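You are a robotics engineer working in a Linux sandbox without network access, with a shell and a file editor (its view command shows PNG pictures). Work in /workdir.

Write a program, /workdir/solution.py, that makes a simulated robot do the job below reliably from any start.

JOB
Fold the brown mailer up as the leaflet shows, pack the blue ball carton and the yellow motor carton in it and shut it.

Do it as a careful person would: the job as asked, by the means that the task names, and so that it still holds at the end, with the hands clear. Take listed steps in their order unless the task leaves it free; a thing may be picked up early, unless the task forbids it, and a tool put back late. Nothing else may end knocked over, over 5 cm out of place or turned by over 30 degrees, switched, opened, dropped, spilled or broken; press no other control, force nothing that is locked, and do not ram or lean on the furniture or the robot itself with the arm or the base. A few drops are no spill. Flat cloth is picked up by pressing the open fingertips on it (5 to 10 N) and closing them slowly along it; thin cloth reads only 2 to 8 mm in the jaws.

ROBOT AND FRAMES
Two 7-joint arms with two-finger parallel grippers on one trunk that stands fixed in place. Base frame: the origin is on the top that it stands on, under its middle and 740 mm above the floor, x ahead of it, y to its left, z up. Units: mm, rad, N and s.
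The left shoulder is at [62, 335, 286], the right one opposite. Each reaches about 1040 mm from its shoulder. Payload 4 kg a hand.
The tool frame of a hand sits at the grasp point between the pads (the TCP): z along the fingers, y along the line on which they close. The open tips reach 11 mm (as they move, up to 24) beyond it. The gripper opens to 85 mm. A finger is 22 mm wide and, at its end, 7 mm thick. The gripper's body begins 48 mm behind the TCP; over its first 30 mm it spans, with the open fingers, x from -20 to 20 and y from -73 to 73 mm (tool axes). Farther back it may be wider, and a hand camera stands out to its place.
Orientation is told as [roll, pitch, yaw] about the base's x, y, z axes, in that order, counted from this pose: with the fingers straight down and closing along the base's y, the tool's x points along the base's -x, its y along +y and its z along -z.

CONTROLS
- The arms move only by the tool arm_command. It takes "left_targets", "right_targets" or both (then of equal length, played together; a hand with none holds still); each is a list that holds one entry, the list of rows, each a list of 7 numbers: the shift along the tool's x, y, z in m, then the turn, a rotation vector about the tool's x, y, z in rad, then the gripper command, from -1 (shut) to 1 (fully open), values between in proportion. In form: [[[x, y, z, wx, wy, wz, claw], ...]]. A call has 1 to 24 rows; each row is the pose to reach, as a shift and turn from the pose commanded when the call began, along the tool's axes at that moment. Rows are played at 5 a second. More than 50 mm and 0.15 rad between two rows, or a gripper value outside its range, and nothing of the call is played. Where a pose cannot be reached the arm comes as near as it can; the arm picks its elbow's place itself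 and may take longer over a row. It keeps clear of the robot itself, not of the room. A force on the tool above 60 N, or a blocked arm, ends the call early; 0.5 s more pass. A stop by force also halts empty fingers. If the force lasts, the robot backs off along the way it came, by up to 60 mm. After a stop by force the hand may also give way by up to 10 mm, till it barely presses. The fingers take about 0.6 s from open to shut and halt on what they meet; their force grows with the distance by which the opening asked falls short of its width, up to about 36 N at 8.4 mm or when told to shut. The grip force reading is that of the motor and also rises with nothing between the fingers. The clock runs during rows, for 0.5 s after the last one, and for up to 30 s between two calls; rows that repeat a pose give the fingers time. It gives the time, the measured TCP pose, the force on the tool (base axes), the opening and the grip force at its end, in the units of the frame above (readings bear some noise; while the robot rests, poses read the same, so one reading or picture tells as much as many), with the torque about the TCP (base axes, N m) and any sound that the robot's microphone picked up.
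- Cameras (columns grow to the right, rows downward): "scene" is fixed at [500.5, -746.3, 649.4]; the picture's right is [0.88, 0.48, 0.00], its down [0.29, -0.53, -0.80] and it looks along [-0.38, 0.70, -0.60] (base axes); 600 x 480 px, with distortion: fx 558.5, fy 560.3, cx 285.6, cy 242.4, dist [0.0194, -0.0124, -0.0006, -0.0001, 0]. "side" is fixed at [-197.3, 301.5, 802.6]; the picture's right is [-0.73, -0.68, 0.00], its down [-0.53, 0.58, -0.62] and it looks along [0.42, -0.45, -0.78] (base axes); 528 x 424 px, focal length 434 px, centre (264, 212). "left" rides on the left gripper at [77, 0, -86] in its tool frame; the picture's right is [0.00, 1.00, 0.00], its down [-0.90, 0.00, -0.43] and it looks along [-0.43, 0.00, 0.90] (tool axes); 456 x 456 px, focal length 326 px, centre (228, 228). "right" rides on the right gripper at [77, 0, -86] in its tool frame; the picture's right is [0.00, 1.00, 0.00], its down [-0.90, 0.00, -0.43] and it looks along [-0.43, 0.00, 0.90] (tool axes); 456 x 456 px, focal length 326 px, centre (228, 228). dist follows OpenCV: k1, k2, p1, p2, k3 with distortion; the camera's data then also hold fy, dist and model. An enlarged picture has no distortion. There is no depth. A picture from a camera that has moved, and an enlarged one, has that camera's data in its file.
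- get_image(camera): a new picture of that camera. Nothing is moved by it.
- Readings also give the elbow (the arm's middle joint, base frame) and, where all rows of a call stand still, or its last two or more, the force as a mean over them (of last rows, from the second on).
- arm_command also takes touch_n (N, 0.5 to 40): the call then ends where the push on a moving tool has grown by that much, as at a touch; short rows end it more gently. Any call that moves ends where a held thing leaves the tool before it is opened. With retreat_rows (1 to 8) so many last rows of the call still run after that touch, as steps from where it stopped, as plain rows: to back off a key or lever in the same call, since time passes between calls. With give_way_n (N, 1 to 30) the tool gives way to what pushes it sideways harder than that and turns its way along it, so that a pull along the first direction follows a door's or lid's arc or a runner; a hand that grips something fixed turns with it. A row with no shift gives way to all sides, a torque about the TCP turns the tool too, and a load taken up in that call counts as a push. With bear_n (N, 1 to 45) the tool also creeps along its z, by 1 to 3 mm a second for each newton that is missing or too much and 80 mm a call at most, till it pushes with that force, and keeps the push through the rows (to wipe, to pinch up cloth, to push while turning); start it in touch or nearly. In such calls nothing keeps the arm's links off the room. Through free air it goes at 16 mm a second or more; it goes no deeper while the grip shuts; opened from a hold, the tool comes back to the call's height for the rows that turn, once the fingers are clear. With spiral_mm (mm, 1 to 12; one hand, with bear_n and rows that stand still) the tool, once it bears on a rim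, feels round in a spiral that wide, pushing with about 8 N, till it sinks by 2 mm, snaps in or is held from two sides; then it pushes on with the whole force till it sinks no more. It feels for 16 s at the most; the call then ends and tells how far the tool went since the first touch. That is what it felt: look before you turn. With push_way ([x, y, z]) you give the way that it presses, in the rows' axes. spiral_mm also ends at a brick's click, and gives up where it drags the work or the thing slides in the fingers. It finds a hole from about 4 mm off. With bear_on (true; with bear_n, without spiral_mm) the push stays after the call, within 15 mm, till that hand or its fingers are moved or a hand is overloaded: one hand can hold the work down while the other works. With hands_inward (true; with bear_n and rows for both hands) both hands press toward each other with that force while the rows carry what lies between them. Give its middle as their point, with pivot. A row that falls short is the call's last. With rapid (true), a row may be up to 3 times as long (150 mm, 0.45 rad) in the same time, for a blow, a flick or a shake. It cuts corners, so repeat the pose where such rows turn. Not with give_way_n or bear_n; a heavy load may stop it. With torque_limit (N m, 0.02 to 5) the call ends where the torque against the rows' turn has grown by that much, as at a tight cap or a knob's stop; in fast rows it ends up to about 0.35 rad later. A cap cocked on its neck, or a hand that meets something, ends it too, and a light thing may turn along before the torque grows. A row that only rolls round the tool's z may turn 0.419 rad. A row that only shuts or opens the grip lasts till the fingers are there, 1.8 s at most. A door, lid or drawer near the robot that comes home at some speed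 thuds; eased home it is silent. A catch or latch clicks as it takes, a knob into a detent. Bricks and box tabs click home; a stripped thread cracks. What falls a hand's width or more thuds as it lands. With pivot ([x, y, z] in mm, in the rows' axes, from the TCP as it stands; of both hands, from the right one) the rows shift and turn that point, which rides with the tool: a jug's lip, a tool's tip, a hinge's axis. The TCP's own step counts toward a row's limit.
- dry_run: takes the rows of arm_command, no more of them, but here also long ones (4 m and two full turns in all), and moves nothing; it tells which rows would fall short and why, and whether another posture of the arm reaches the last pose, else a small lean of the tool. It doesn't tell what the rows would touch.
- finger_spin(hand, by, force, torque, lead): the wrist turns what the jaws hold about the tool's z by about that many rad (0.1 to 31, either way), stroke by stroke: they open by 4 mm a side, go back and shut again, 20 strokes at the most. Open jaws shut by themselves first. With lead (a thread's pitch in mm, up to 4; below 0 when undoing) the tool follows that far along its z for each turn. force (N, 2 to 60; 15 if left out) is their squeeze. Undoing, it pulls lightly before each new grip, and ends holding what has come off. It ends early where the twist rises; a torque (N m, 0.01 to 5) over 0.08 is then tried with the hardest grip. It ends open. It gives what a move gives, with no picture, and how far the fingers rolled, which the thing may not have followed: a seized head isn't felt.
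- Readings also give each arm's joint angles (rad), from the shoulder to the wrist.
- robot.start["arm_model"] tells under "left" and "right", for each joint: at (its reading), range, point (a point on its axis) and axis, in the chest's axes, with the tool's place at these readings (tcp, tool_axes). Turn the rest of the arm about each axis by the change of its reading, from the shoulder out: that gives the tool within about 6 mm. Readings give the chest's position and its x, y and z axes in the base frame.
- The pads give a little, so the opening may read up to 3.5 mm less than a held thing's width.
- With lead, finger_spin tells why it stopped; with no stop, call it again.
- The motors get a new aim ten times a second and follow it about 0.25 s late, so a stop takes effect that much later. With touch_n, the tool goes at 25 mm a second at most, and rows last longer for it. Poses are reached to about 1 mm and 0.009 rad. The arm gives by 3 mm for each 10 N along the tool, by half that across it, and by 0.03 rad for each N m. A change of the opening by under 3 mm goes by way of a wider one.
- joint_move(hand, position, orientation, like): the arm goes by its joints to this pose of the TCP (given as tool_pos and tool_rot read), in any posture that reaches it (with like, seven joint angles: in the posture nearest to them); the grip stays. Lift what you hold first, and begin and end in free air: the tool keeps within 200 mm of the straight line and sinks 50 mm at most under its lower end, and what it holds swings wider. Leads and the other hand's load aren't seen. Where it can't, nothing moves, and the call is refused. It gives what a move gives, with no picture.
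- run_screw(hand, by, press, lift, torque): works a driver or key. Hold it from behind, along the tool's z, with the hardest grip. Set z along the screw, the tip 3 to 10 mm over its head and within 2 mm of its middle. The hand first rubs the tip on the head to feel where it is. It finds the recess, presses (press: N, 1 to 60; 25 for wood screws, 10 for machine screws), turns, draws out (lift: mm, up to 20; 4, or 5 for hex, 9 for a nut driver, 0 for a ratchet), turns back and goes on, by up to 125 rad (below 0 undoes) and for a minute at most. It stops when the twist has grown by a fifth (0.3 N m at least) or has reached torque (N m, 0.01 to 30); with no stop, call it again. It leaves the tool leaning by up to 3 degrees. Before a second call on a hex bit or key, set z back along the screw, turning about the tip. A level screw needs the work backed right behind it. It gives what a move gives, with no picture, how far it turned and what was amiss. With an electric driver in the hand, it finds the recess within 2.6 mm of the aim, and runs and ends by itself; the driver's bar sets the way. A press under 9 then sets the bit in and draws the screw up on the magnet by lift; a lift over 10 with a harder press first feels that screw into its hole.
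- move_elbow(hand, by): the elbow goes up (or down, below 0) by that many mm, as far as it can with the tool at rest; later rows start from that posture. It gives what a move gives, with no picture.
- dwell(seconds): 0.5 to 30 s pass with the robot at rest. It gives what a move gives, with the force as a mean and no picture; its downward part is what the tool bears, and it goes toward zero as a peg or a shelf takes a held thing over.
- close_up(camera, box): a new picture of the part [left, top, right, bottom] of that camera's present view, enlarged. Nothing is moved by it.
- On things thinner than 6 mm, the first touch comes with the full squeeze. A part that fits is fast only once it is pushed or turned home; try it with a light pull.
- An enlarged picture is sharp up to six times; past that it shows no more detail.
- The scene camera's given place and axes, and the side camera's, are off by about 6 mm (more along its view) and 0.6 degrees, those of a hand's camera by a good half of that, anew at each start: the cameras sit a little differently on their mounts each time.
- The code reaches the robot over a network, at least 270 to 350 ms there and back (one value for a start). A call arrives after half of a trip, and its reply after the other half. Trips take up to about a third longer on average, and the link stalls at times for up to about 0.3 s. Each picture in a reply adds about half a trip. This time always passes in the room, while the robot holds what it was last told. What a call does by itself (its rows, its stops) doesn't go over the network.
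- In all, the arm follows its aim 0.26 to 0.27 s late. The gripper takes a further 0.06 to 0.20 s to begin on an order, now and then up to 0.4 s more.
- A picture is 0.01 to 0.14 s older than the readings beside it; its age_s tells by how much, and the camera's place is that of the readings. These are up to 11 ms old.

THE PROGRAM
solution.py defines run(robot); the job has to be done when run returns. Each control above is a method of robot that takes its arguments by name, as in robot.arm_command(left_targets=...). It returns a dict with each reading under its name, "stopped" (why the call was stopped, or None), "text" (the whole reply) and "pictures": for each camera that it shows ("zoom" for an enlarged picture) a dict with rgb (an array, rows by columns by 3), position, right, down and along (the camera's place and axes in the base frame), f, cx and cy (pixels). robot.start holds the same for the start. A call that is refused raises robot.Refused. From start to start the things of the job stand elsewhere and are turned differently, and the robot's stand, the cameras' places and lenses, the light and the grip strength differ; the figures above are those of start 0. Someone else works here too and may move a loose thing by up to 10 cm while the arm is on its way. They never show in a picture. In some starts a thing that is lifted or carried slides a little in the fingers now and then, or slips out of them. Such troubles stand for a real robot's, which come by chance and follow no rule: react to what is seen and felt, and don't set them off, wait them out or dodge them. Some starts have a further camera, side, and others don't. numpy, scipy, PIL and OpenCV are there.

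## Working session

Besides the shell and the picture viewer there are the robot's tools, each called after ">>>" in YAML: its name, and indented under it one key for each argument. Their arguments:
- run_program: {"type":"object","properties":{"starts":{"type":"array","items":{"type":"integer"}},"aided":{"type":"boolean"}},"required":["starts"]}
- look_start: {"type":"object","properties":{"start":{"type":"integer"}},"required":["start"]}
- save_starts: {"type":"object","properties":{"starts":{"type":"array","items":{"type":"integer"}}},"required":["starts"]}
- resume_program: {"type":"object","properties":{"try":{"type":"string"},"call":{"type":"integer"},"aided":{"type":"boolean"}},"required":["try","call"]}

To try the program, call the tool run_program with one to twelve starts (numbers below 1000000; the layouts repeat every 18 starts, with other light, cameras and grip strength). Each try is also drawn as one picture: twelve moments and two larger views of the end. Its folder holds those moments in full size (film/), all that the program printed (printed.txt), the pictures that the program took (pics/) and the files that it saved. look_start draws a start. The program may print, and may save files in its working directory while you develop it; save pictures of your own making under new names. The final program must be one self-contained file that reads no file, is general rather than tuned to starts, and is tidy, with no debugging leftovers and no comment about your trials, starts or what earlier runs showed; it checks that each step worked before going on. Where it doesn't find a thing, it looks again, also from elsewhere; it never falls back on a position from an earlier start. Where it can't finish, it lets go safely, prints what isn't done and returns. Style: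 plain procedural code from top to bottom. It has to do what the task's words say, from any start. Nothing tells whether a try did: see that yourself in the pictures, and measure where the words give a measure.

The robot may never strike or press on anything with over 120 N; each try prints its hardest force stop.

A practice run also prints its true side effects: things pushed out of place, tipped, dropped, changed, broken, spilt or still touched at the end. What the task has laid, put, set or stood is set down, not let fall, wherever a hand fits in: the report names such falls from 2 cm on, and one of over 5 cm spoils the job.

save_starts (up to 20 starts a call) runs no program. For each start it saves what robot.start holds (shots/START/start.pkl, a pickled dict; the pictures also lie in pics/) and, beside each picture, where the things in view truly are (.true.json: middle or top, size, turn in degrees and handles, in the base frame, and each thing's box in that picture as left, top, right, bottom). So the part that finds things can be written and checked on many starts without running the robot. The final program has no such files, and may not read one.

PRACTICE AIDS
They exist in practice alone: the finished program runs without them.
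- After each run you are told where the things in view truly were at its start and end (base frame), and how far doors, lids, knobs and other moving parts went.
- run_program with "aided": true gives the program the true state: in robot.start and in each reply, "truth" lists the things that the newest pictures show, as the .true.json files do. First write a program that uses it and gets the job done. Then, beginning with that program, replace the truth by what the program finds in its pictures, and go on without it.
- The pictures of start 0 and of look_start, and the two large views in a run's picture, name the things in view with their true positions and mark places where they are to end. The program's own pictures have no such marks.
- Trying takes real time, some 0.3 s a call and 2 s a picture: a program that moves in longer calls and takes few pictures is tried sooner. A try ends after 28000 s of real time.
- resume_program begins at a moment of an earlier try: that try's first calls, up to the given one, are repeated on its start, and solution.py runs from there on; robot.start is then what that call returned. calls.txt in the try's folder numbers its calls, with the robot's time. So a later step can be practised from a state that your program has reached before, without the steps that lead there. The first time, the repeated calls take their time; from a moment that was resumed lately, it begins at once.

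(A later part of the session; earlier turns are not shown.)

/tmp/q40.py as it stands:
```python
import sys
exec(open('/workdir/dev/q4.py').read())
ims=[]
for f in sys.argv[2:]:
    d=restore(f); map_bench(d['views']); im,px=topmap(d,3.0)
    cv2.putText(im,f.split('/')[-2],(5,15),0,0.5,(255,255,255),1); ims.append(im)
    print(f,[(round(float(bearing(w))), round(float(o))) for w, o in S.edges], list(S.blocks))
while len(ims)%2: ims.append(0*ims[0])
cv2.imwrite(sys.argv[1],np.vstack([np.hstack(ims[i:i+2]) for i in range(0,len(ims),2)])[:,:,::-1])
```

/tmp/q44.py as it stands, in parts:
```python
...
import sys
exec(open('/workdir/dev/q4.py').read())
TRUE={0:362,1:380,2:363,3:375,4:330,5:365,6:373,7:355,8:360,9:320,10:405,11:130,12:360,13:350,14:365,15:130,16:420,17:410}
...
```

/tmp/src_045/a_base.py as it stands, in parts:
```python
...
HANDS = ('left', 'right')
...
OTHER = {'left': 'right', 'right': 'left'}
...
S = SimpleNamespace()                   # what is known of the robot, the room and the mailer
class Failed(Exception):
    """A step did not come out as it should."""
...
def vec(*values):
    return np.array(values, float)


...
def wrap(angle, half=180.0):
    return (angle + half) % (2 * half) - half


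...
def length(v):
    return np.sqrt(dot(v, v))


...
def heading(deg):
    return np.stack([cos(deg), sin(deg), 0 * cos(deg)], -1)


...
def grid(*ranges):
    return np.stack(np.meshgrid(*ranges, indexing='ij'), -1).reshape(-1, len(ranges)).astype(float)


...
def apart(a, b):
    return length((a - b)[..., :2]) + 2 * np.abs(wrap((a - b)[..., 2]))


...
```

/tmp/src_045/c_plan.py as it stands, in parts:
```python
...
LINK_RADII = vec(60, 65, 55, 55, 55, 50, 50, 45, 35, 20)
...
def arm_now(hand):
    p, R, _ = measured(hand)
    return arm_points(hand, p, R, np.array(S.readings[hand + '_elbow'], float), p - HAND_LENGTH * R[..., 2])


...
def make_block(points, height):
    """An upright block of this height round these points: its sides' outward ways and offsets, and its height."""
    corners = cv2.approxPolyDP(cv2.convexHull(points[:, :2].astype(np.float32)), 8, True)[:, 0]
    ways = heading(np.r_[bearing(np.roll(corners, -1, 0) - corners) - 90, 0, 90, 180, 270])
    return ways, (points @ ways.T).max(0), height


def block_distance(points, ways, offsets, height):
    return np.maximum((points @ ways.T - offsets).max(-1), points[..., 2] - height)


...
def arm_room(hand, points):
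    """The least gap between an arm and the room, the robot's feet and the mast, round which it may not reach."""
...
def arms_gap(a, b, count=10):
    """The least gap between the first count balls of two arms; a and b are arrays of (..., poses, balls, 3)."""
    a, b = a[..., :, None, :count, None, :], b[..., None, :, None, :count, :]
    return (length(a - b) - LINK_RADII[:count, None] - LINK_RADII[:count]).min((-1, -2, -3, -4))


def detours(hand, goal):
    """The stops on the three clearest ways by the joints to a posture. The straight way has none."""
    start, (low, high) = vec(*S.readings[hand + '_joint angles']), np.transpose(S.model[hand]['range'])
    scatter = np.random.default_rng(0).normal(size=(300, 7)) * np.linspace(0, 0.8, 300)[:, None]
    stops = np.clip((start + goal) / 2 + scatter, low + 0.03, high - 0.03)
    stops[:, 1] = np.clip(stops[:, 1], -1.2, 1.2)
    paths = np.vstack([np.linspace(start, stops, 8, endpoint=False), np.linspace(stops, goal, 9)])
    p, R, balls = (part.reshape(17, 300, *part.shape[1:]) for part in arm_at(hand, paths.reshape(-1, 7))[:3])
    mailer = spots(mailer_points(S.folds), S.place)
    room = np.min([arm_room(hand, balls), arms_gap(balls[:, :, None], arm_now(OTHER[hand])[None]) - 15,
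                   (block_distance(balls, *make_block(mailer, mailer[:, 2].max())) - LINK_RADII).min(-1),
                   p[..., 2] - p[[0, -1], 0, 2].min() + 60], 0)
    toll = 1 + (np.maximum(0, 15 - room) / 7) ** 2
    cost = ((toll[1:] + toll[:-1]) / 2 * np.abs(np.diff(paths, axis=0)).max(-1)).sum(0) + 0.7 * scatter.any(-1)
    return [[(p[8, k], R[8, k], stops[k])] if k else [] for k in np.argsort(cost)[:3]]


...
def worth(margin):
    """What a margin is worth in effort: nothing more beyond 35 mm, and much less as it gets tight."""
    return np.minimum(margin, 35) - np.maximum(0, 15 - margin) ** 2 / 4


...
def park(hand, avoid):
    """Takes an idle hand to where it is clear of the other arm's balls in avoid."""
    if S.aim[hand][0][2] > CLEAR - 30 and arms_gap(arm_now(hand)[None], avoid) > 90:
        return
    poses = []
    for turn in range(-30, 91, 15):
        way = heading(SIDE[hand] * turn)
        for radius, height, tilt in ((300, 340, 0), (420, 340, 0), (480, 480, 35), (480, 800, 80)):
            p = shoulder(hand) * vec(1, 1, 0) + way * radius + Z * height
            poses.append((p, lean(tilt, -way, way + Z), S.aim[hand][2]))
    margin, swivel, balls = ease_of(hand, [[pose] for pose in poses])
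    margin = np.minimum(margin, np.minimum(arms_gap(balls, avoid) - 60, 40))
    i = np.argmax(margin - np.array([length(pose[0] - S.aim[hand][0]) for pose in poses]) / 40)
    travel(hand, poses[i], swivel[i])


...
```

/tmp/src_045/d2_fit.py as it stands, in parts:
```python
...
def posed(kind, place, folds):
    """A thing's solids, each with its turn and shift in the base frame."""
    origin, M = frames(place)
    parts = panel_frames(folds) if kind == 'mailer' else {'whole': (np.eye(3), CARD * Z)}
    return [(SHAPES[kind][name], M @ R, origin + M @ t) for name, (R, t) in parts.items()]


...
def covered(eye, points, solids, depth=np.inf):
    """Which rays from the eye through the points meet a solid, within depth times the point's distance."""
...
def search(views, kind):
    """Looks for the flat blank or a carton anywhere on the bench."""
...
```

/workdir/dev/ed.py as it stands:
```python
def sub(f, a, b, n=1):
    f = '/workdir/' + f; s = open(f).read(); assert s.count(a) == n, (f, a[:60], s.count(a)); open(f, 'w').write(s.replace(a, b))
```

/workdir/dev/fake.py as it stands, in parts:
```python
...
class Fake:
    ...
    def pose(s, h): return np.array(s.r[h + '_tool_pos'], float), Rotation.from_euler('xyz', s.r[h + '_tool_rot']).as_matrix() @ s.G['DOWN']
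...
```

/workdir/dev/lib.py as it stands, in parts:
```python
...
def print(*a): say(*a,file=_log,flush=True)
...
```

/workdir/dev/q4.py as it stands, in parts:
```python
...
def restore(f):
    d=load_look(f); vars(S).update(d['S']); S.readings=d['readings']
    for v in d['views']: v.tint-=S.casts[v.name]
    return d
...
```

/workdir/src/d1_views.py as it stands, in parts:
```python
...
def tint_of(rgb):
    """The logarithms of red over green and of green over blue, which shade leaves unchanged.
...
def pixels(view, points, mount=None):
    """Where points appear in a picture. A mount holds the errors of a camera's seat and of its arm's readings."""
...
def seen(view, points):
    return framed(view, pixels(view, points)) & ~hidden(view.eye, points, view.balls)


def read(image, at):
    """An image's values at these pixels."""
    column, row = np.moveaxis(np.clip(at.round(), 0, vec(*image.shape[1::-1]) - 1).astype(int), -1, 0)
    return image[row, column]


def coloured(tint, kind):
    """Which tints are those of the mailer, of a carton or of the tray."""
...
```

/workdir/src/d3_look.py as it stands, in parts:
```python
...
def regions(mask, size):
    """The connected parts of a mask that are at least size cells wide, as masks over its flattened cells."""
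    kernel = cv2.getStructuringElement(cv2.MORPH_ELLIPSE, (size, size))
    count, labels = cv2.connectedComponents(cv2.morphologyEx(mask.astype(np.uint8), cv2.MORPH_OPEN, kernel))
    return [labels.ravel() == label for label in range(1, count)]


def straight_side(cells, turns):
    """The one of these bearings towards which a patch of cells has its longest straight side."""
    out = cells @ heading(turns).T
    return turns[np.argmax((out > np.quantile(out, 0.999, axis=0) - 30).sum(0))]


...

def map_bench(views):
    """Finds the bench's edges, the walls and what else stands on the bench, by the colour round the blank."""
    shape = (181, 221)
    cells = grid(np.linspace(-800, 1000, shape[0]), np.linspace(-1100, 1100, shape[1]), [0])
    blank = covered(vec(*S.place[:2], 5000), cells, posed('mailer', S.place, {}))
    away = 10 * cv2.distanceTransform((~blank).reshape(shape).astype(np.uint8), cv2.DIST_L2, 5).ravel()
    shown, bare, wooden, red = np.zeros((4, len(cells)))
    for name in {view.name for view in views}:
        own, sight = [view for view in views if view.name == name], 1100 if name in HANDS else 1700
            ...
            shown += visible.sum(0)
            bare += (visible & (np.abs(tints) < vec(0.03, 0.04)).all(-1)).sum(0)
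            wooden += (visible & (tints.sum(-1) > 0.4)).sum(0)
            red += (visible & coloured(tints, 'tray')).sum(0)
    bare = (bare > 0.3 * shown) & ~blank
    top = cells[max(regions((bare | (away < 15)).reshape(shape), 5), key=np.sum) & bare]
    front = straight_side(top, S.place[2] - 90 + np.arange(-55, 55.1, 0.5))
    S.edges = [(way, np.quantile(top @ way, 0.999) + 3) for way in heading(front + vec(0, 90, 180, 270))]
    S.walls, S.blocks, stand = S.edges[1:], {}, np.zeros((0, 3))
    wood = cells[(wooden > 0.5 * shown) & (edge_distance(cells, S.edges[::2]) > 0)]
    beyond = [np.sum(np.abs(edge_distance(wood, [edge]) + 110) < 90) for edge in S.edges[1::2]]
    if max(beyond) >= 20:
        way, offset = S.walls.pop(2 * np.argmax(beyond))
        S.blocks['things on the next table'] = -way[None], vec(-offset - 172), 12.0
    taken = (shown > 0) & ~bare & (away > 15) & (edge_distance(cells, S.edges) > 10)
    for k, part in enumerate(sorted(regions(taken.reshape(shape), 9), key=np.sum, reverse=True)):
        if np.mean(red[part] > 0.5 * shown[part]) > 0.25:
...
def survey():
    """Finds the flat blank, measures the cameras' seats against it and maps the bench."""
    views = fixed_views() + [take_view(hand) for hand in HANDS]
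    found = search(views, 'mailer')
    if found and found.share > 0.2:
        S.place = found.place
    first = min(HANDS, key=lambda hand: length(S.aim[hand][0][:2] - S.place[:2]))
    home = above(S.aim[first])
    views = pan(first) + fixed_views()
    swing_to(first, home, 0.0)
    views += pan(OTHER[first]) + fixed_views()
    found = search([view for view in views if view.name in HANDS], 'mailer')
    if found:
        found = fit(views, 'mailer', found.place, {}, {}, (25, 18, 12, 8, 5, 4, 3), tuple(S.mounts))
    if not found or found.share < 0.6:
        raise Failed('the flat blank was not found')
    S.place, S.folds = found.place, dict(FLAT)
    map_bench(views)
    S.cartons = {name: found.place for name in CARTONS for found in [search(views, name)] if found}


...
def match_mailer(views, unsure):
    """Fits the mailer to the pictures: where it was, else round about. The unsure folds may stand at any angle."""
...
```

View /tmp/a.png

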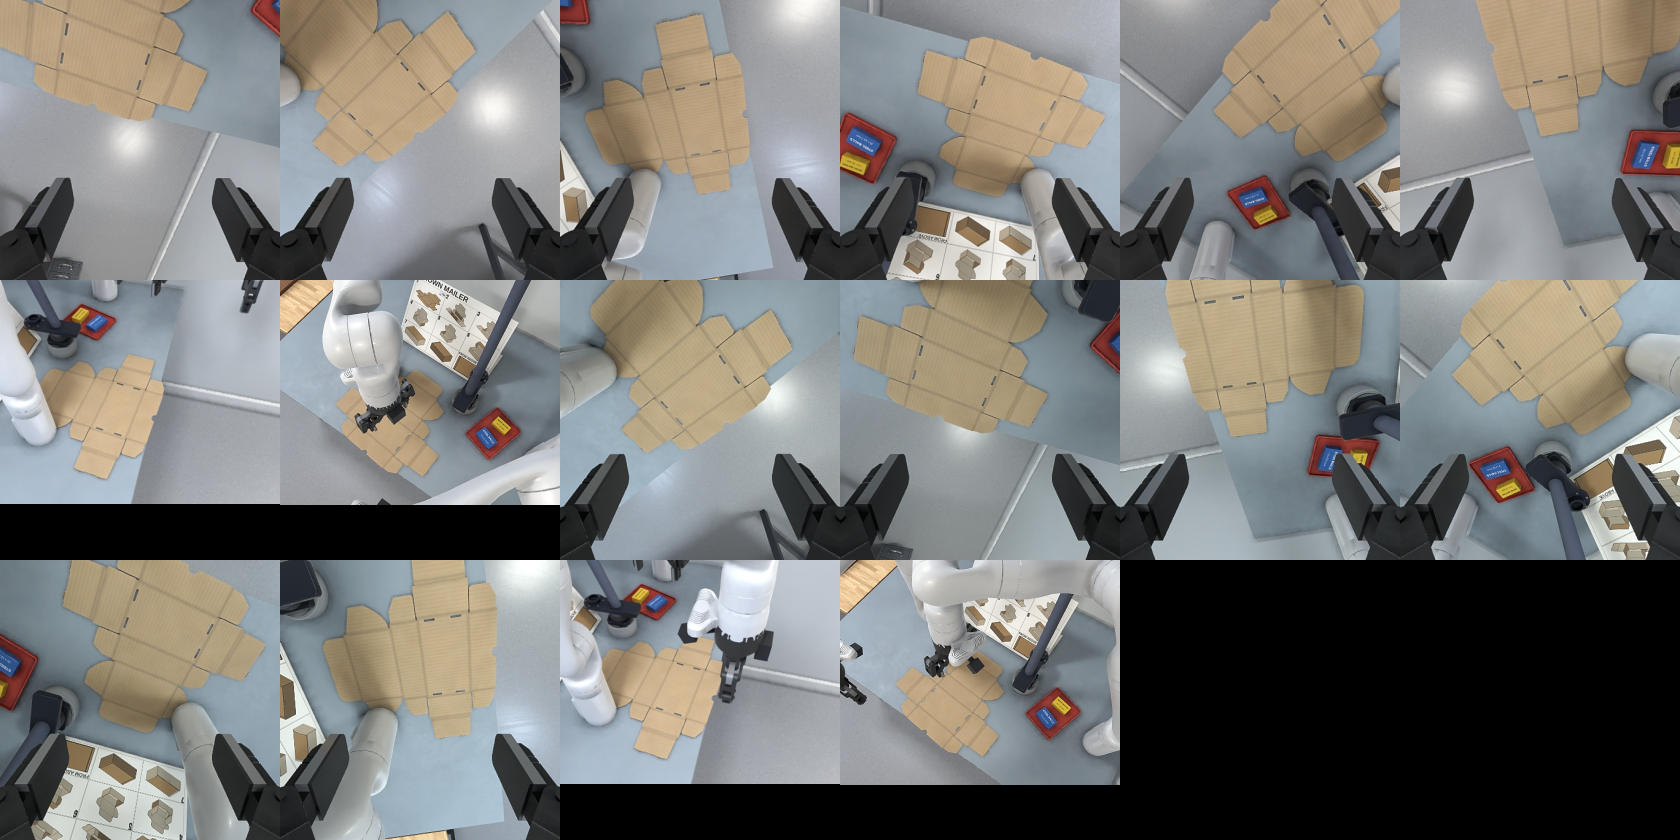

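```bash
cd /workdir && cat > /tmp/e2.py <<'EOF'
import sys,re; sys.path.insert(0,'/workdir/dev')
from ed import sub
f='src/d3_look.py'
s=open(f).read()
a=s.index('def map_bench(views):'); b=s.index("    S.walls, S.blocks, stand =")
s=s[:a]+'''def colour_votes(views, cells, ring):
    """For each cell, how many of one camera's views show it at all, and as bare bench, as wood and as the tray.

    The bench's colour is taken from the ring of cells round the blank."""
    sight = 1100 if views[0].name in HANDS else 1700
    in_view = np.array([seen(view, cells) & (length(cells - view.eye) < sight) for view in views])
    visible = in_view & np.array([read(view.rgb, pixels(view, cells)).max(-1) < BURNT for view in views])
    tints = np.array([read(cv2.blur(view.tint, (5, 5)), pixels(view, cells)) for view in views])
    beside = tints[visible & ring]
    if len(beside) < max(100, 0.6 * np.sum(in_view & ring)):
        return np.zeros((4, len(cells)))
    tints -= np.median(beside[beside.sum(-1) < np.median(beside.sum(-1)) + 0.02], 0)
    kinds = True, (np.abs(tints) < vec(0.03, 0.04)).all(-1), tints.sum(-1) > 0.4, coloured(tints, 'tray')
    return np.array([(visible & kind).sum(0) for kind in kinds])


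def map_bench(views):
    """Finds the bench's edges, the walls and what else stands on the bench, by the colour round the blank.

    If the bench comes out too large, it does without one camera after the other."""
    shape = (181, 221)
    cells = grid(np.linspace(-800, 1000, shape[0]), np.linspace(-1100, 1100, shape[1]), [0])
    blank = covered(vec(*S.place[:2], 5000), cells, posed('mailer', S.place, {}))
    away = 10 * cv2.distanceTransform((~blank).reshape(shape).astype(np.uint8), cv2.DIST_L2, 5).ravel()
    votes = {name: colour_votes([view for view in views if view.name == name], cells, (away > 15) & (away < 80))
             for name in S.mounts}
    for share, left_out in product((0.3, 0.6), (None, *votes)):
        shown, bare, wooden, red = sum(votes[name] for name in votes if name != left_out)
        bare = (bare > share * shown) & ~blank
        top = cells[max(regions((bare | (away < 15)).reshape(shape), 5), key=np.sum) & (bare | (away == 10))]
        front = straight_side(top, S.place[2] - 90 + np.arange(-55, 55.1, 0.5))
        ways = heading(front + vec(0, 90, 180, 270))
        offsets = np.quantile(top @ ways.T, 0.999, axis=0) + 3
        if (offsets[:2] + offsets[2:] < BENCH + 50).all():
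            break
    else:
        raise Failed("the bench's edges were not found")
    offsets[2] = max(offsets[2], BENCH[0] - 10 - offsets[0])
    S.edges = list(zip(ways, offsets))
'''.replace(" & (bare | (away == 10))]"," & bare]")+s[b:]
open(f,'w').write(s)
sub('src/a_base.py','''EASEL =''','''BENCH = np.array([800.0, 1260.0])       # depth and length
EASEL =''')
f='src/c_plan.py'
sub(f,'''    margin = np.minimum(margin, np.minimum(arms_gap(balls, avoid) - 60, 40))
    i = np.argmax(margin - np.array([length(pose[0] - S.aim[hand][0]) for pose in poses]) / 40)
''','''    way = np.array([length(pose[0] - S.aim[hand][0]) for pose in poses])
    i = np.argmax(worth(margin) + np.minimum(arms_gap(balls, avoid), 100) - way / 40)
''')
sub(f,'''    room = np.min([arm_room(hand, balls), arms_gap(balls[:, :, None], arm_now(OTHER[hand])[None]) - 15,
                   (block_distance(balls, *make_block(mailer, mailer[:, 2].max())) - LINK_RADII).min(-1),
                   p[..., 2] - p[[0, -1], 0, 2].min() + 60], 0)
    toll = 1 + (np.maximum(0, 15 - room) / 7) ** 2
''','''    rooms = np.array([arm_room(hand, balls), arms_gap(balls[:, :, None], arm_now(OTHER[hand])[None]) - 15,
                      (block_distance(balls, *make_block(mailer, mailer[:, 2].max())) - LINK_RADII).min(-1),
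                      p[..., 2] - p[[0, -1], 0, 2].min() + 60])
    toll = 1 + np.sum((np.maximum(0, 15 - rooms) / 7) ** 2, 0)
''')
EOF
python /tmp/e2.py; cat src/g_pack.py; python /tmp/q44.py none 1 0 runs/046*/look001.pkl runs/044_start82/look001.pkl runs/041_start38/look001.pkl; python /tmp/q40.py /tmp/a.png runs/046_start1015/look001.pkl runs/046_start1016/look001.pkl runs/044_start82/look001.pkl runs/041_start38/look001.pkl
```

```text
# ---------------------------------------------------------------- the cartons

LEANS = ((12, 1), (26, 1), (26, -1))    # tilts and camera sides with which a hand stays clear of the open lid
CARRY = 90.0


def carton_grip(name, tilt, camera, lift=0.0):
    """A grip across a carton, in its own frame, with the wrist leaning along its length."""
    _, wide, high = CARTONS[name]
    point = vec(-10 * sin(tilt), 0, TRAY_FLOOR + lift + high - 12.5 + 11 * sin(tilt))
    p, R, _ = tips(point, lean(tilt, U, camera * U), wide)
    return p, R, wide - 10


def is_packed(name):
    """Looks for a carton and tells whether it lies in the mailer. One that does not is in the mailer's way."""
    place = find_carton(name)
    S.packed[name] = unplaced((place * vec(1, 1, 0), np.eye(3), 0))[0]
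    S.blocks[name] = make_block(spots(grid((-45, 45), (-32, 32), [0]), place), 25)
    if (np.abs(S.packed[name][:2]) < (72, 40)).all():
        del S.blocks[name]
    else:
        del S.packed[name]
    return name in S.packed


def lid_block():
    points = spots(mailer_points(S.folds), S.place)
    return make_block(points[points[:, 2] > 70], 225)


def berth(name):
    """The place for a carton in the mailer's frame: the yellow one goes beside the blue one, or else on it."""
    if name == 'blue':
        return vec(-26, 4, -90)
    u = S.packed['blue'][0]
    return vec(next(spot for spot in (u + 56, u - 56, u) if abs(spot) < 45 or spot == u), 4, -90)


def picks(name, place, leans):
    """The ways to pick a carton up at a place, the easiest first."""
    found = []
    for hand, (tilt, camera), flip in product(HANDS, leans, (0, 180)):
        path = [above(carton_grip(name, tilt, camera)), carton_grip(name, tilt, camera, 50)]
        (margin,), (swivel,), (balls,) = ease_at(hand, path, [place + flip * Z], swivels=(0, -20, 20, -45, 45, -70, 70))
        margin = min(margin, (block_distance(balls, *lid_block()) - LINK_RADII).min() + 10)
        found.append(SimpleNamespace(hand=hand, lean=(tilt, camera), place=place + flip * Z, margin=margin,
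                                     swivel=swivel, balls=balls))
    return sorted(found, key=lambda pick: -pick.margin)


def check_carton(name, hand):
    if abs(width(hand) - CARTONS[name][1] + 1.5) > 5:
        raise Failed(f'the {name} carton is not in the fingers')


def pick_up(name, pick):
    """Looks at a carton once more from just above it, grips it and lifts it."""
    hand, grip, wide = pick.hand, carton_grip(name, *pick.lean), CARTONS[name][1]
    park(OTHER[hand], pick.balls)
    travel(hand, placed(opened(shifted(grip, 130 * Z), wide + 20), pick.place), pick.swivel)
    found = fit([take_view(hand)], name, pick.place, {}, {}, (12, 8, 5, 4))
    if found.share < 0.3 or apart(found.place, pick.place) > 25:
        raise Failed(f'the {name} carton has been moved')
    pick.place = found.place
    low = placed(grip, pick.place)
    glide(hand, [opened(shifted(low, 30 * Z), wide + 20)], step=25)
    if glide(hand, [opened(low, wide + 20)], step=4, touch_n=6) and measured(hand)[0][2] > low[0][2] + 5:
        raise Blocked(f'the fingers came down on something beside the {name} carton')
    glide(hand, [opened(S.aim[hand], wide + 4)] + [opened(S.aim[hand], grip[2])] * 3)
    check_carton(name, hand)
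    S.carrier, S.lifted = hand, name
    glide(hand, [shifted(low, 10 * Z), shifted(low, CARRY * Z)], step=15)
    check_carton(name, hand)


def carry(name, pick, goal):
    """Carries a carton low over the bench and round the lid, or high over everything if there is no such way."""
    def over_bench(places):
        return edge_distance(places * vec(1, 1, 0), S.edges) - 15

    hand, grip = pick.hand, carton_grip(name, *pick.lean, CARRY)
    start, S.blocks['lid'] = place_in(hand, grip), lid_block()
    chart = explore(start, 30, over_bench, {(hand, name): [grip]}, (hand, name))
    del S.blocks['lid']
    reached = chart.places[np.isfinite(chart.cost[1])]
    end = reached[np.argmin(apart(reached, goal))]
    places = np.vstack([start] + [leg[1][1:-1] for leg in legs_to(chart, end, (hand, name))] + [goal])
    _, swivels, balls = ease_at(hand, [above(grip), grip], places)
    park(OTHER[hand], np.vstack(balls))
    if apart(end, goal) < 70:
        lead(hand, [placed(grip, place) for place in places[1:]], 35)
    else:
        travel(hand, placed(grip, goal), swivels[-1])
    check_carton(name, hand)


def set_down(name, pick, place, most):
    """Lowers a carton until it rests, and lets go unless that is more than most mm above the bench."""
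    hand, low = pick.hand, placed(carton_grip(name, *pick.lean), place)
    glide(hand, [shifted(low, (CARRY - 10) * Z)], step=15)
    if not glide(hand, [shifted(low, -10 * Z)], step=4, touch_n=5) or measured(hand)[0][2] > low[0][2] + most:
        glide(hand, [shifted(low, CARRY * Z)], step=15)
        raise Failed(f'the {name} carton did not come to rest where it should')
    rest = opened(S.aim[hand], CARTONS[name][1] + 7)
    S.carrier, S.lifted, S.cartons[name] = None, None, place
    glide(hand, [rest] * 3)
    glide(hand, [shifted(rest, 20 * Z), shifted(rest, 160 * Z)], step=20)


def move_carton(name, pick, goal):
    """Takes a carton to the place that goal() tells. If that fails with the carton in hand, it is taken back."""
    pick_up(name, pick)
    try:
        carry(name, pick, goal())
        look(quick=True)
        set_down(name, pick, goal(), 25)
    except Failed:
        if S.carrier and width(pick.hand) > CARTONS[name][1] - 7:
            carry(name, pick, pick.place)
            set_down(name, pick, pick.place, 60)
        raise


def pack(name):
    """Puts a carton in the open mailer and checks that it lies there. One that has fallen into it is laid anew."""
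    def goal():
        return spots(berth(name)[None] * vec(1, 1, 0), S.place)[0] + (S.place[2] + berth(name)[2]) * Z

    let_go()
    fallen, S.lifted = S.lifted == name, None
    if is_packed(name) and not fallen:
        return
    options = picks(name, S.cartons[name], LEANS)
    options = [pick for pick in options if pick.margin > max(min(options[0].margin - 8, 25), -15)]
    if not options:
        raise Failed(f'no hand reaches the {name} carton')
    plan = arrange([way_of(workers=(pick.hand,), work={k: [placed(carton_grip(name, *pick.lean), berth(name))]})
                    for k, pick in enumerate(options)])
    let_go()
    move_carton(name, options[plan.key['work']], goal)
    if not is_packed(name):
        raise Failed(f'the {name} carton is not in the mailer')
046_start1015  L7  sh0.00 err[ 3.8 -0.6  0.1] a-0 df10 D790 L1256 w2 lf [12, 270, 25]
046_start1016  L8  sh0.00 err[0.2 0.1 0.1] a-0 df8 D790 L1272 w2 lf [12, 270, 25]
046_start1020  L12 sh0.00 err[-1.3  1.1 -0.4] a-0 df9 D803 L1256 w3 lf [270, 25]
046_start1023  L15 sh0.00 err[ 0.7 -0.6  0.2] a-180 df-7 D808 L1258 w2 lf-7 [12, 270, 25]
044_start82    L10 sh0.00 err[-0.9  1.4 -0.3] a1 df17 D790 L1268 w2 lf [12, 270, 25, 270]
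041_start38    L2  sh0.00 err[ 0.3 -0.1 -0.1] a-0 df1 D797 L1256 w2 lf [12, 270, 25, 270]
runs/046_start1015/look001.pkl [(0, 365), (90, 834), (180, 425), (-90, 421)] ['things on the next table', 'leaflet', 1]
runs/046_start1016/look001.pkl [(0, 368), (90, 440), (180, 422), (-90, 831)] ['things on the next table', 'leaflet', 1]
runs/044_start82/look001.pkl [(1, 422), (91, 791), (-179, 368), (-89, 477)] ['things on the next table', 'leaflet', 1, 2]
runs/041_start38/look001.pkl [(0, 364), (90, 834), (180, 433), (-90, 422)] ['things on the next table', 'leaflet', 1, 2]
```

View /tmp/a.png

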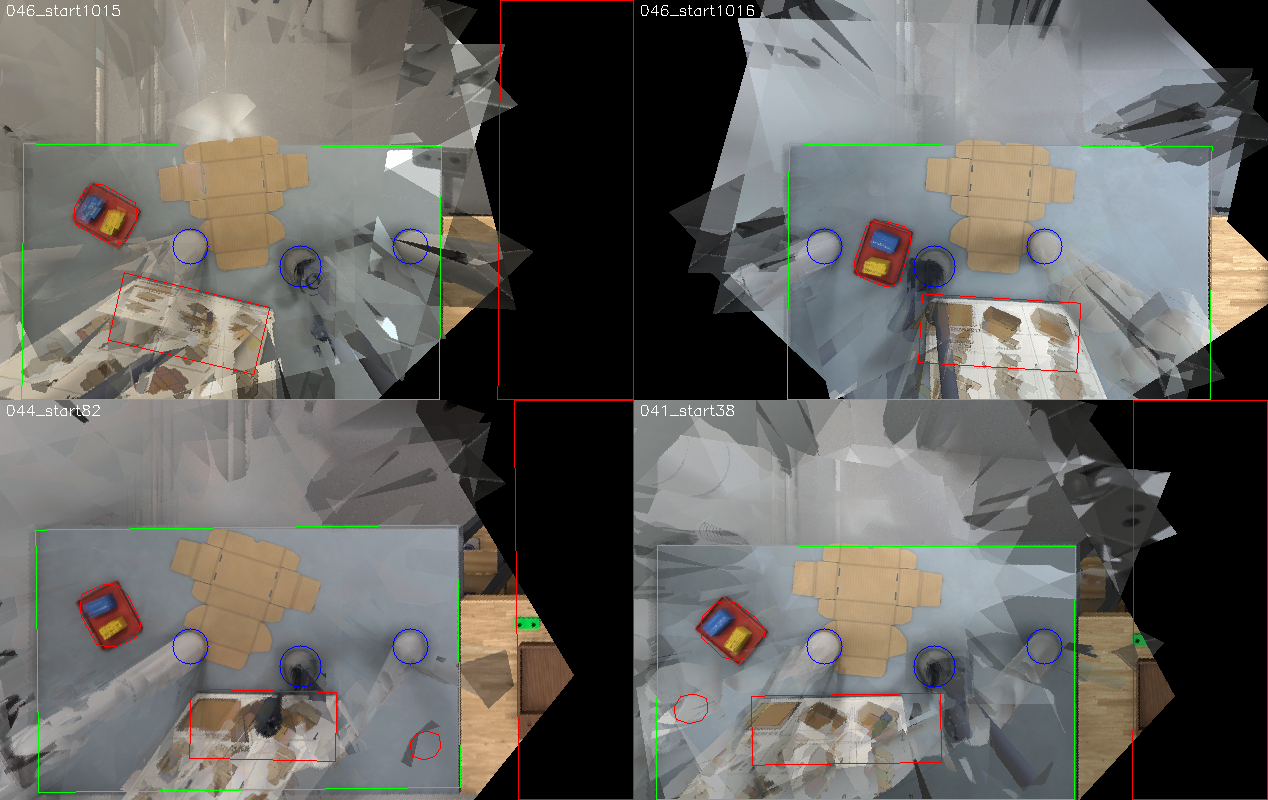

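```bash
cd /workdir && (python /tmp/q44.py left 2 1 runs/044_start{72,74,76,83,87}/look001.pkl > /tmp/o1.txt 2>&1 & python /tmp/q44.py right 2 1 runs/044_start{74,75,78,81,83,86}/look001.pkl > /tmp/o2.txt 2>&1; wait); cat /tmp/o1.txt /tmp/o2.txt; python /tmp/q44.py scene 1.8 0 runs/044_start{74,76,83,87}/look001.pkl
cat > /tmp/q45.py <<'EOF'
import sys
exec(open('/workdir/dev/q4.py').read())
CN={'blue':'blue ball carton','yellow':'yellow motor carton'}
for f in sorted(glob.glob(sys.argv[1]+'/look*.pkl'))[1:]:
    out=[]
    for cams in ((),('left',),('right',)):
        d=restore(f)
        for v in d['views']:
            if v.name in cams: v.rgb=np.clip(v.rgb*2.0,0,255).astype(np.uint8); v.tint=tint_of(v.rgb)-S.casts[v.name]
        if d['tag']=='carton':
            r=search([v for v in d['views'] if v.name in HANDS] or d['views'],d['kind']); t=d['truth'][CN[d['kind']]]
            out.append('none' if not r else f'{r.share:.2f} {length(r.place[:2]-t["centre"][:2]):.1f} {wrap(r.place[2]-t["yaw"],90):.0f}')
        else:
            r=match_mailer(d['views'],d['unsure']); e=wrap(r.place-d['true_place'])
            out.append(f'{r.share:.2f} {apart(e,0*e):.1f} {max([abs(r.folds[k]-d["true_folds"][k]) for k in d["unsure"]]+[0]):.0f}')
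    print(f[-7:-4],d['tag'][:9],''.join(v.name[0] for v in d['views']),' | '.join(out))
EOF
python /tmp/q45.py runs/046_start1020
```

```text
044_start72    L0  sh0.62 err[ 1.   0.9 -0.5] a-0 df7 D790 L1257 w2 lf [12, 270, 25]
044_start74    L2  sh0.80 err[-0.8 -0.3 -0.1] a-0 df1 D797 L1266 w2 lf [12, 270, 25]
044_start76    L4  sh0.87 err[1.1 0.6 0.2] a-44 df44 D805 L1274 w2 lf [12, 270, 25]
044_start83    L11 sh0.87 err[0.7 0.2 0. ] a180 df-12 D807 L1251 w2 lf-4 [12, 270, 25]
044_start87    L15 sh0.97 err[ 1.2  0.6 -0.2] a179 df-14 D799 L1255 w2 lf1 [12, 270, 25]
044_start74    L2  sh0.71 err[-0.5  0.5 -0.1] a-0 df0 D790 L1266 w2 lf [12, 270, 25]
044_start75    L3  sh0.98 err[1.8 0.6 0.5] a-1 df3 D800 L1257 w2 lf [12, 270, 25]
044_start78    L6  sh0.68 err[ 0.3  0.5 -0.4] a-45 df-8 D799 L1258 w2 lf [12, 270, 25]
044_start81    L9  sh0.83 err[1.3 0.9 0.1] a0 df4 D796 L1257 w3 lf [270, 25]
044_start83    L11 sh0.97 err[0.6 0.  0. ] a180 df-12 D807 L1250 w2 lf-4 [12, 270, 25]
044_start86    L14 sh0.92 err[-0.1  0.9 -0.4] a-0 df2 D799 L1256 w2 lf [12, 270, 25]
044_start74    L2  sh0.00 err[ 0.1  0.  -0.1] a-0 df1 D796 L1266 w2 lf [12, 270, 25]
044_start76    L4  sh0.00 err[1.2 0.9 0.2] a-44 df43 D790 L1276 w2 lf [12, 270, 25]
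044_start83    L11 sh0.00 err[ 0.7  0.3 -0. ] a180 df-17 D796 L1246 w2 lf-8 [12, 270, 25]
044_start87    L15 sh0.00 err[ 1.1  0.7 -0.2] a179 df-12 D799 L1260 w2 lf-6 [12, 270, 25]
002 approach ssl 0.97 2.3 0 | 0.74 2.3 0 | 0.97 2.3 0
003 persist ss 0.97 2.1 0 | 0.97 2.1 0 | 0.97 2.1 0
004 approach ssl 0.98 1.8 0 | 0.74 2.0 0 | 0.98 1.8 0
005 drag ssl 0.95 0.9 0 | 0.77 0.7 0 | 0.95 0.9 0
006 approach ssl 0.96 0.9 0 | 0.79 1.0 0 | 0.96 0.9 0
007 drag ssl 0.95 1.2 0 | 0.77 1.3 0 | 0.95 1.2 0
008 approach ssl 0.96 1.4 0 | 0.77 1.2 0 | 0.96 1.4 0
009 confirm sslr 0.97 2.3 1 | 0.82 2.7 0 | 0.89 2.0 1
010 confirm sslrr 0.97 2.2 1 | 0.85 2.3 0 | 0.78 2.1 1
011 confirm sslrrr 0.97 2.4 1 | 0.87 2.6 0 | 0.71 2.1 1
012 persist sslr 0.96 2.8 1 | 0.88 2.7 1 | 0.81 2.6 1
013 approach sslr 0.92 2.0 0 | 0.75 2.1 0 | 0.86 2.4 0
014 confirm sslr 0.96 2.2 0 | 0.87 2.3 0 | 0.88 2.0 0
015 approach sslr 0.96 1.5 0 | 0.88 1.4 0 | 0.83 1.6 0
016 slide ss 0.96 1.6 0 | 0.96 1.6 0 | 0.96 1.6 0
017 slide ssl 0.97 1.3 0 | 0.75 1.8 0 | 0.97 1.3 0
018 approach sslr 0.97 0.8 0 | 0.89 0.8 0 | 0.79 1.0 0
019 slide sslr 0.97 1.1 0 | 0.95 1.0 0 | 0.74 1.4 0
020 confirm sslr 0.91 1.1 0 | 0.91 1.2 0 | 0.91 0.9 0
021 confirm sslr 0.95 3.3 2 | 0.94 3.5 2 | 0.94 3.6 2
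022 approach sslr 0.97 2.2 0 | 0.95 2.4 0 | 0.96 2.1 0
023 slide ssr 0.96 3.0 0 | 0.96 3.0 0 | 0.96 2.9 0
024 confirm ssr 0.93 2.8 3 | 0.93 2.8 3 | 0.94 3.3 3
025 slide ssr 0.94 3.2 0 | 0.94 3.2 0 | 0.92 2.5 0
026 approach sslr 0.90 2.0 0 | 0.90 2.0 0 | 0.89 1.2 0
027 confirm ssr 0.96 1.5 4 | 0.96 1.5 4 | 0.94 1.3 4
028 confirm ssr 0.93 2.0 0 | 0.93 2.0 0 | 0.93 2.3 0
029 slide ssr 0.97 3.0 0 | 0.97 3.0 0 | 0.93 3.5 0
030 approach sslr 0.97 1.3 0 | 0.96 1.4 0 | 0.96 1.6 0
031 confirm ssr 0.97 2.7 1 | 0.97 2.7 1 | 0.95 2.8 0
032 carton ssl 0.57 19.3 83 | 0.50 19.2 84 | 0.57 19.3 83
033 move_cart ssr 0.98 5.5 0 | 0.98 5.5 0 | 0.96 6.0 0
034 carton ssr 0.78 1.4 0 | 0.78 1.4 0 | 0.74 1.4 0
035 carton ssl 0.80 2.3 0 | 0.40 3.6 0 | 0.80 2.3 0
036 move_cart sslr 0.96 3.5 0 | 0.97 3.5 0 | 0.96 3.7 0
037 carton sslr 0.72 1.4 9 | 0.69 1.7 7 | 0.69 2.0 4
038 approach ssr 0.98 1.7 0 | 0.98 1.7 0 | 0.96 1.8 0
039 slide ssr 0.96 4.1 0 | 0.96 4.1 0 | 0.96 4.1 0
040 approach ssr 0.98 3.1 0 | 0.98 3.1 0 | 0.98 3.2 0
041 confirm sslr 0.97 3.4 1 | 0.98 3.8 1 | 0.97 3.6 1
042 approach ssl 0.98 2.9 0 | 0.96 2.5 0 | 0.98 2.9 0
043 slide ss 0.95 3.8 0 | 0.95 3.8 0 | 0.95 3.8 0
044 slide ssr 0.95 3.4 0 | 0.95 3.4 0 | 0.96 3.4 0
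045 approach sslr 0.98 2.4 0 | 0.96 2.7 0 | 0.98 2.5 0
046 confirm sslr 0.97 2.4 5 | 0.94 2.1 5 | 0.96 2.4 5
047 approach sslr 0.97 2.5 0 | 0.96 3.1 0 | 0.97 2.4 0
048 slide ssr 0.96 3.0 0 | 0.96 3.0 0 | 0.94 3.0 0
049 approach sslr 0.98 1.1 0 | 0.97 1.2 0 | 0.98 1.3 0
050 confirm sslr 0.97 1.2 0 | 0.94 1.5 0 | 0.95 1.2 0
```

```bash
cd /workdir && sed -i 's/if not found or found.share < 0.6:/if not found or found.share < 0.45:/' src/d3_look.py && grep -n "search" runs/046_start1020/log.txt | cut -c1-200; grep -n "raise_front\|choose" runs/046_start1020/log.txt | head -60 | cut -c1-260
```

```text
1:  search mailer look000 4 [ 224.  -202.2   96.3] 176/306 doubt 1.8 ([223.0, -202.0, 2.0], 99.0, 0)
19:  search mailer look000 12 [ 223.7 -200.8   98.8] 1177/1502 doubt 0.2 ([223.0, -202.0, 2.0], 99.0, 0)
22:  search blue look001 16 [225.4 160.2  52.1] 250/254 doubt 1.3 ([226.0, 159.0, 13.0], -128.0, 0)
23:  search yellow look001 16 [287.3 118.2  62.3] 254/254 doubt 1.5 ([290.0, 117.0, 14.0], -119.0, 0)
310:  search blue look032 3 [225.1 161.3  52.4] 53/53 doubt 4.3 ([226.0, 159.0, 13.0], -128.0, 0)
334:  search blue look034 3 [ 211.7 -152.7  103.1] 18/22 doubt 2.4 ([213.0, -152.0, 12.0], 103.0, 0)
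336:  search yellow look035 3 [287.5 117.3  61. ] 60/60 doubt 3.5 ([290.0, 117.0, 14.0], -119.0, 0)
355:  search yellow look037 4 [ 160.4 -164.7  112.3] 26/31 doubt 4.5 ([159.0, -165.0, 13.0], 103.0, 0)
25:  choose 1 0.6s [ 221.7 -200.9   98.6] side 0 margin 44 score 35 {'hold': 'left', 'work': 'right'} {'hold': (-50, -1), 'work': (30, 0)} {'hold': 0.0, 'work': 0.0}
31:#45 71/96 arm_c raise_front>enter>approach l tip[-7 34 18] F[ 0.3 -0.8  0. ] w80.4 q[ 1.7  0.8  0.2  1.8  0.6  0.3 -1.4]  @223,-202,99  
32:#46 74/98 arm_c raise_front>bear_down>touch_card l tip[-8 35  8] F[-0.4  0.8  0.5] w80.4 q[ 1.7  0.8  0.3  1.8  0.6  0.2 -1.4]  @223,-202,98 stopped in row 8 (left hand): the force on the tool changed by as much as was asked; the c 
33:#47 78/100 arm_c raise_front>bear_down>press l tip[-9 36  7] F[ 7.   1.5 30.9] w83.7 q[ 1.7  0.8  0.3  1.8  0.6  0.2 -1.4]  @223,-202,98  
35:#49 88/105 arm_c raise_front>enter>approach r tip[  31 -131   11] F[-0.1  0.  -0.2] w0.0 q[ 0.5  0.6 -0.   2.2  0.   0.4 -0.4]  @223,-202,98  
36:#50 94/109 arm_c raise_front r tip[  31 -126    1] F[ 0.1 -0.6 -0.3] w0.0 q[ 0.6  0.6  0.   2.3  0.   0.3 -0.4]  @219,-204,99 stopped in row 13 (left hand): the force on the tool passed its limit at 60 N (the reading 
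48:  choose 1 0.5s [ 218.3 -203.4   99.2] side 0 margin 0 score -56 {'hold': 'left', 'work': 'right'} {'hold': (-50, -1), 'work': (30, 0)} {'hold': 0.0, 'work': 0.0}
49:  choose 266 3.8s [ 290.3 -215.4   99.2] side 0 margin 45 score 10 {'hold': 'left', 'work': 'right'} {'hold': (-50, 1), 'work': (30, 0)} {'hold': 0.0, 'work': 0.0}
50:  choose 1 0.7s [ 218.3 -203.4   99.2] side 0 margin 0 score -56 {'work': 'left'} {'work': (0, -1)} {'work': 0.0}
59:  choose 1 0.6s [ 285.5 -223.5   98.1] side 0 margin 0 score -56 {'hold': 'left', 'work': 'right'} {'hold': (-50, 1), 'work': (30, 0)} {'hold': 0.0, 'work': 0.0}
60:  choose 284 3.9s [ 297.5 -223.5   98.1] side 0 margin 45 score 23 {'hold': 'left', 'work': 'right'} {'hold': (-50, 1), 'work': (30, 0)} {'hold': 0.0, 'work': 0.0}
61:  choose 1 0.5s [ 285.5 -223.5   98.1] side 0 margin 0 score -56 {'work': 'left'} {'work': (0, -1)} {'work': 0.0}
71:  choose 1 0.6s [ 297.  -226.    98.1] side 0 margin 45 score 35 {'hold': 'left', 'work': 'right'} {'hold': (-50, 1), 'work': (30, 0)} {'hold': 0.0, 'work': 0.0}
74:#90 185/193 arm_c raise_front>enter>approach l tip[-5 36 17] F[-0.4 -0.  -0.4] w80.5 q[1.5 0.8 0.2 1.7 0.5 0.3 2. ]  @298,-226,98  
75:#91 186/196 arm_c raise_front>bear_down>touch_card l tip[-8 36  8] F[-0.7  0.6  0.2] w81.0 q[1.5 0.9 0.2 1.7 0.5 0.3 2. ]  @298,-226,98 stopped in row 7 (left hand): the force on the tool changed by as much as was asked; the c 
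76:#92 187/197 arm_c raise_front>bear_down>press l tip[-9 36  7] F[10.1  2.7 29.6] w84.1 q[1.5 0.9 0.2 1.7 0.5 0.3 2. ]  @298,-226,98  
78:#94 192/201 arm_c raise_front>enter>approach r tip[  29 -134   10] F[ 1.  -0.1  0.2] w0.0 q[ 0.4  0.6 -0.   2.   0.   0.5 -0.3]  @298,-227,98  
79:#95 196/205 arm_c raise_front r tip[  30 -127    2] F[ -3.  -12.    0.5] w0.0 q[ 0.4  0.6  0.   2.1  0.   0.4 -0.3]  @298,-227,98  
80:#96 201/210 arm_c raise_front r tip[ 30 -98  44] F[0.3 0.1 0.7] w0.0 q[ 0.4  0.5 -0.   2.1  0.   0.5 -0.3] front=4 @296,-229,99  
81:#97 203/212 arm_c raise_front r tip[ 30 -85  52] F[-0.2 -0.5  0. ] w0.0 q[ 0.4  0.5 -0.   2.2  0.   0.5 -0.3] front=4 @296,-229,99  
82:#98 208/217 arm_c raise_front r tip[  31 -113    9] F[ 0.1 -1.   0.5] w0.0 q[ 0.3  1.  -0.1  1.4 -0.1  1.3 -0.2] front=4 @296,-229,99  
83:#99 211/221 arm_c raise_front r tip[ 29 -25  24] F[ 0.1 -0.5  0.4] w0.0 q[ 0.3  0.8 -0.1  1.8 -0.1  1.1 -0.2] front=4 @296,-230,99  
84:#100 215/226 dwell raise_front>wait front=4 @296,-230,99  
85:#101 218/229 arm_c raise_front r tip[  29 -109   43] F[ 0.4 -1.1 -0.2] w0.0 q[ 0.3  0.9 -0.1  1.4 -0.1  1.4 -0.2] front=4 @296,-230,99  
86:#102 220/231 arm_c raise_front>rise r tip[  29 -106  280] F[ 1.2 -0.8  0. ] w0.0 q[ 0.3  0.6 -0.1  1.2 -0.1  1.9 -0.2] front=4 @296,-230,99  
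87:#103 221/233 arm_c raise_front>let_go l tip[-7 36 19] F[ 1.3 -0.1  0.3] w84.1 q[1.4 0.8 0.1 1.7 0.6 0.3 2. ] front=4 @296,-229,99 stopped in row 3 (left hand): the held thing left the tool; the commanded pose is now the  
88:#104 221/234 arm_c raise_front>let_go l tip[-7 34 55] F[-0.4  0.6  0. ] w79.9 q[1.4 0.8 0.1 1.7 0.6 0.4 2. ] front=4 @296,-229,99  
89:#105 222/236 arm_c raise_front>let_go>rise l tip[-10  37 289] F[ 0.1 -0.3 -0.1] w79.9 q[ 1.3  0.5 -0.1  1.4  0.4  1.   2.3] front=4 @296,-229,99  
98:  choose 1 0.7s [ 294.3 -227.8   98.7] side 0 margin 45 score 35 {'hold': 'left', 'work': 'right'} {'hold': (-50, 1), 'work': (30, 0)} {'hold': 0.0, 'work': 0.0}
102:#125 253/275 arm_c raise_front>enter>approach l tip[-5 38 16] F[0.4 0.2 0.3] w79.9 q[1.5 0.8 0.2 1.7 0.5 0.3 2. ] front=4 @296,-229,99  
103:#126 254/277 arm_c raise_front>bear_down>touch_card l tip[-7 36  8] F[0.5 0.3 0.5] w79.9 q[1.5 0.9 0.2 1.7 0.5 0.3 2. ] front=4 @296,-229,99 stopped in row 7 (left hand): the force on the tool changed by as much as was asked; the c 
104:#127 256/280 arm_c raise_front>bear_down>press l tip[-8 36  7] F[10.5  1.9 30.2] w84.0 q[1.5 0.9 0.2 1.7 0.5 0.3 2. ] front=4 @296,-229,99  
106:#129 262/286 arm_c raise_front>enter>approach r tip[  30 -135    9] F[ 0.9 -0.4  0.3] w0.0 q[ 0.4  0.6 -0.   2.   0.   0.5 -0.2] front=4 @296,-229,99  
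107:#130 265/289 arm_c raise_front r tip[  30 -126    2] F[ -1.8 -11.8   0.8] w0.0 q[ 0.4  0.6 -0.   2.1  0.   0.4 -0.3] front=7 @296,-229,99  
108:#131 270/295 arm_c raise_front r tip[  30 -101   45] F[-0.4 -5.2  1.4] w0.0 q[ 0.4  0.5 -0.   2.1  0.   0.5 -0.3] front=57 @295,-230,99  
109:#132 273/297 arm_c raise_front r tip[ 30 -87  53] F[-1.1 -3.  -1.6] w0.0 q[ 0.4  0.5 -0.   2.2  0.   0.5 -0.3] front=72 @295,-230,99  
110:#133 277/302 arm_c raise_front r tip[  31 -111   10] F[ 0.   0.  -0.4] w0.0 q[ 0.3  1.  -0.1  1.4 -0.1  1.3 -0.2] front=34 @295,-230,99  
111:#134 281/306 arm_c raise_front r tip[ 31 -27  28] F[-0.5 -4.2  9.4] w0.0 q[ 0.3  0.8 -0.1  1.8 -0.1  1.1 -0.2] front=140 +fe=-8 -fe=-8 @295,-230,99  
112:#135 285/310 dwell raise_front>wait front=142 +fe=-14 -fe=-14 @295,-230,99  
113:#136 289/314 arm_c raise_front r tip[  30 -110   43] F[ 0.3 -0.   0.2] w0.0 q[ 0.3  0.9 -0.1  1.4 -0.1  1.4 -0.2] front=82 @295,-230,99  
114:#137 290/316 arm_c raise_front>rise r tip[  32 -110  285] F[ 0.5  0.8 -0.9] w0.0 q[ 0.3  0.6 -0.1  1.2 -0.1  1.9 -0.2] front=82 @295,-230,99  
115:#138 291/318 arm_c raise_front>let_go l tip[-8 33 19] F[-0.2 -0.2  1.5] w80.0 q[1.5 0.8 0.1 1.7 0.6 0.3 2. ] front=82 @295,-230,99 stopped in row 3 (left hand): the held thing left the tool; the commanded pose is now the  
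116:#139 292/319 arm_c raise_front>let_go l tip[-7 34 53] F[0.  0.  0.2] w79.6 q[1.4 0.8 0.1 1.7 0.5 0.4 2. ] front=82 @295,-230,99  
117:#140 294/322 arm_c raise_front>let_go>rise l tip[-10  33 284] F[ 0.2 -0.   0.2] w79.6 q[ 1.3  0.5 -0.1  1.4  0.4  1.   2.3] front=82 @295,-230,99  
119:== raise_front rt=296 front=82 @295,-230,99
120:  choose 1 1.9s [ 293.4 -228.8   99.1] side 1 margin -116 score -4390 {'work': 'left', 'hold_side': 'right', 'hold': 'right'} {'work': 25, 'hold_side': (0, 0), 'hold': (-48, -24, -1)} {'work': 20.0, 'hold_side': 0.0, 'hold': 0.0}
121:  choose 2563 7.2s [ 323.4 -138.8  189.1] side -1 margin 33 score 19 {'work': 'right', 'hold_side': 'left', 'hold': 'left'} {'work': 25, 'hold_side': (0, 0), 'hold': (-48, -24, -1)} {'work': 20.0, 'hold_side': 20.0, 'hold': 0.0}
181:  choose 1 0.4s [ 319.6 -136.1 -169.4] side 1 margin -84 score -2559 {'work': 'left', 'hold': 'right'} {'work': 0, 'hold': (-48, -24, -1)} {'work': 0.0, 'hold': 0.0}
182:  choose 3107 1.0s [ 319.6 -136.1  145.6] side -1 margin 41 score 24 {'work': 'right', 'hold': 'left'} {'work': 0, 'hold': (58, 10, -1)} {'work': 20.0, 'hold': 0.0}
204:  choose 1 0.2s [ 318.1 -134.8  146.3] side 1 margin -68 score -1811 {'work': 'right', 'hold': 'left'} {'work': 0, 'hold': (-58, -10, 1)} {'work': 20.0, 'hold': 20.0}
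205:  choose 3306 0.5s [ 228.1 -134.8  326.3] side 1 margin 41 score 22 {'work': 'right', 'hold': 'left'} {'work': 0, 'hold': (-58, -10, 1)} {'work': 20.0, 'hold': 0.0}
239:  choose 1 0.6s [ 224.9 -132.6  -33.2] side 1 margin 23 score 23 {'work': 'right', 'hold': 'left', 'nudge': 'right'} {'work': 0, 'hold': (-58, -10, 1), 'nudge': 55} {'work': 0.0, 'hold': 20.0, 'nudge': 20.0}
269:  choose 1 0.2s [ 221.4 -130.1  -33.1] side -1 margin -81 score -2363 {'work': 'right', 'hold': 'left'} {'work': 0, 'hold': (58, 10, -1)} {'work': 20.0, 'hold': 20.0}
270:  choose 4611 0.6s [ 191.4 -160.1  191.9] side -1 margin 37 score 24 {'work': 'right', 'hold': 'left'} {'work': 0, 'hold': (58, 10, -1)} {'work': 0.0, 'hold': 20.0}
311:  choose 1 0.0s [ 189.  -155.1 -167.6] side 0 margin 45 score 35 {'work': 'right'} {'work': 0} {'work': 0.0}
337:  choose 1 0.1s [ 187.3 -153.7 -167.2] side 0 margin 37 score 35 {'work': 'left'} {'work': 3} {'work': -20.0}
357:  choose 1 0.2s [ 189.  -154.3 -167.3] side -1 margin -58 score -1372 {'work': 'left', 'hold_lid': 'right'} {'work': 0, 'hold_lid': (0, 1)} {'work': 0.0, 'hold_lid': 0.0}
358:  choose 5645 1.0s [ 219.  -184.3 -137.3] side -1 margin 41 score 23 {'work': 'left', 'hold_lid': 'right'} {'work': 0, 'hold_lid': (0, -1)} {'work': 0.0, 'hold_lid': 0.0}
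391:  choose 1 0.2s [ 220.2 -187.9 -137.2] side 1 margin -122 score -4796 {'work': 'right', 'hold_lid': 'left'} {'work': 0, 'hold_lid': (0, 1)} {'work': 0.0, 'hold_lid': 0.0}
392:  choose 6152 0.6s [ 280.2 -187.9  -47.2] side 1 margin 39 score 22 {'work': 'right', 'hold_lid': 'left'} {'work': 0, 'hold_lid': (0, 1)} {'work': 20.0, 'hold_lid': 0.0}
```

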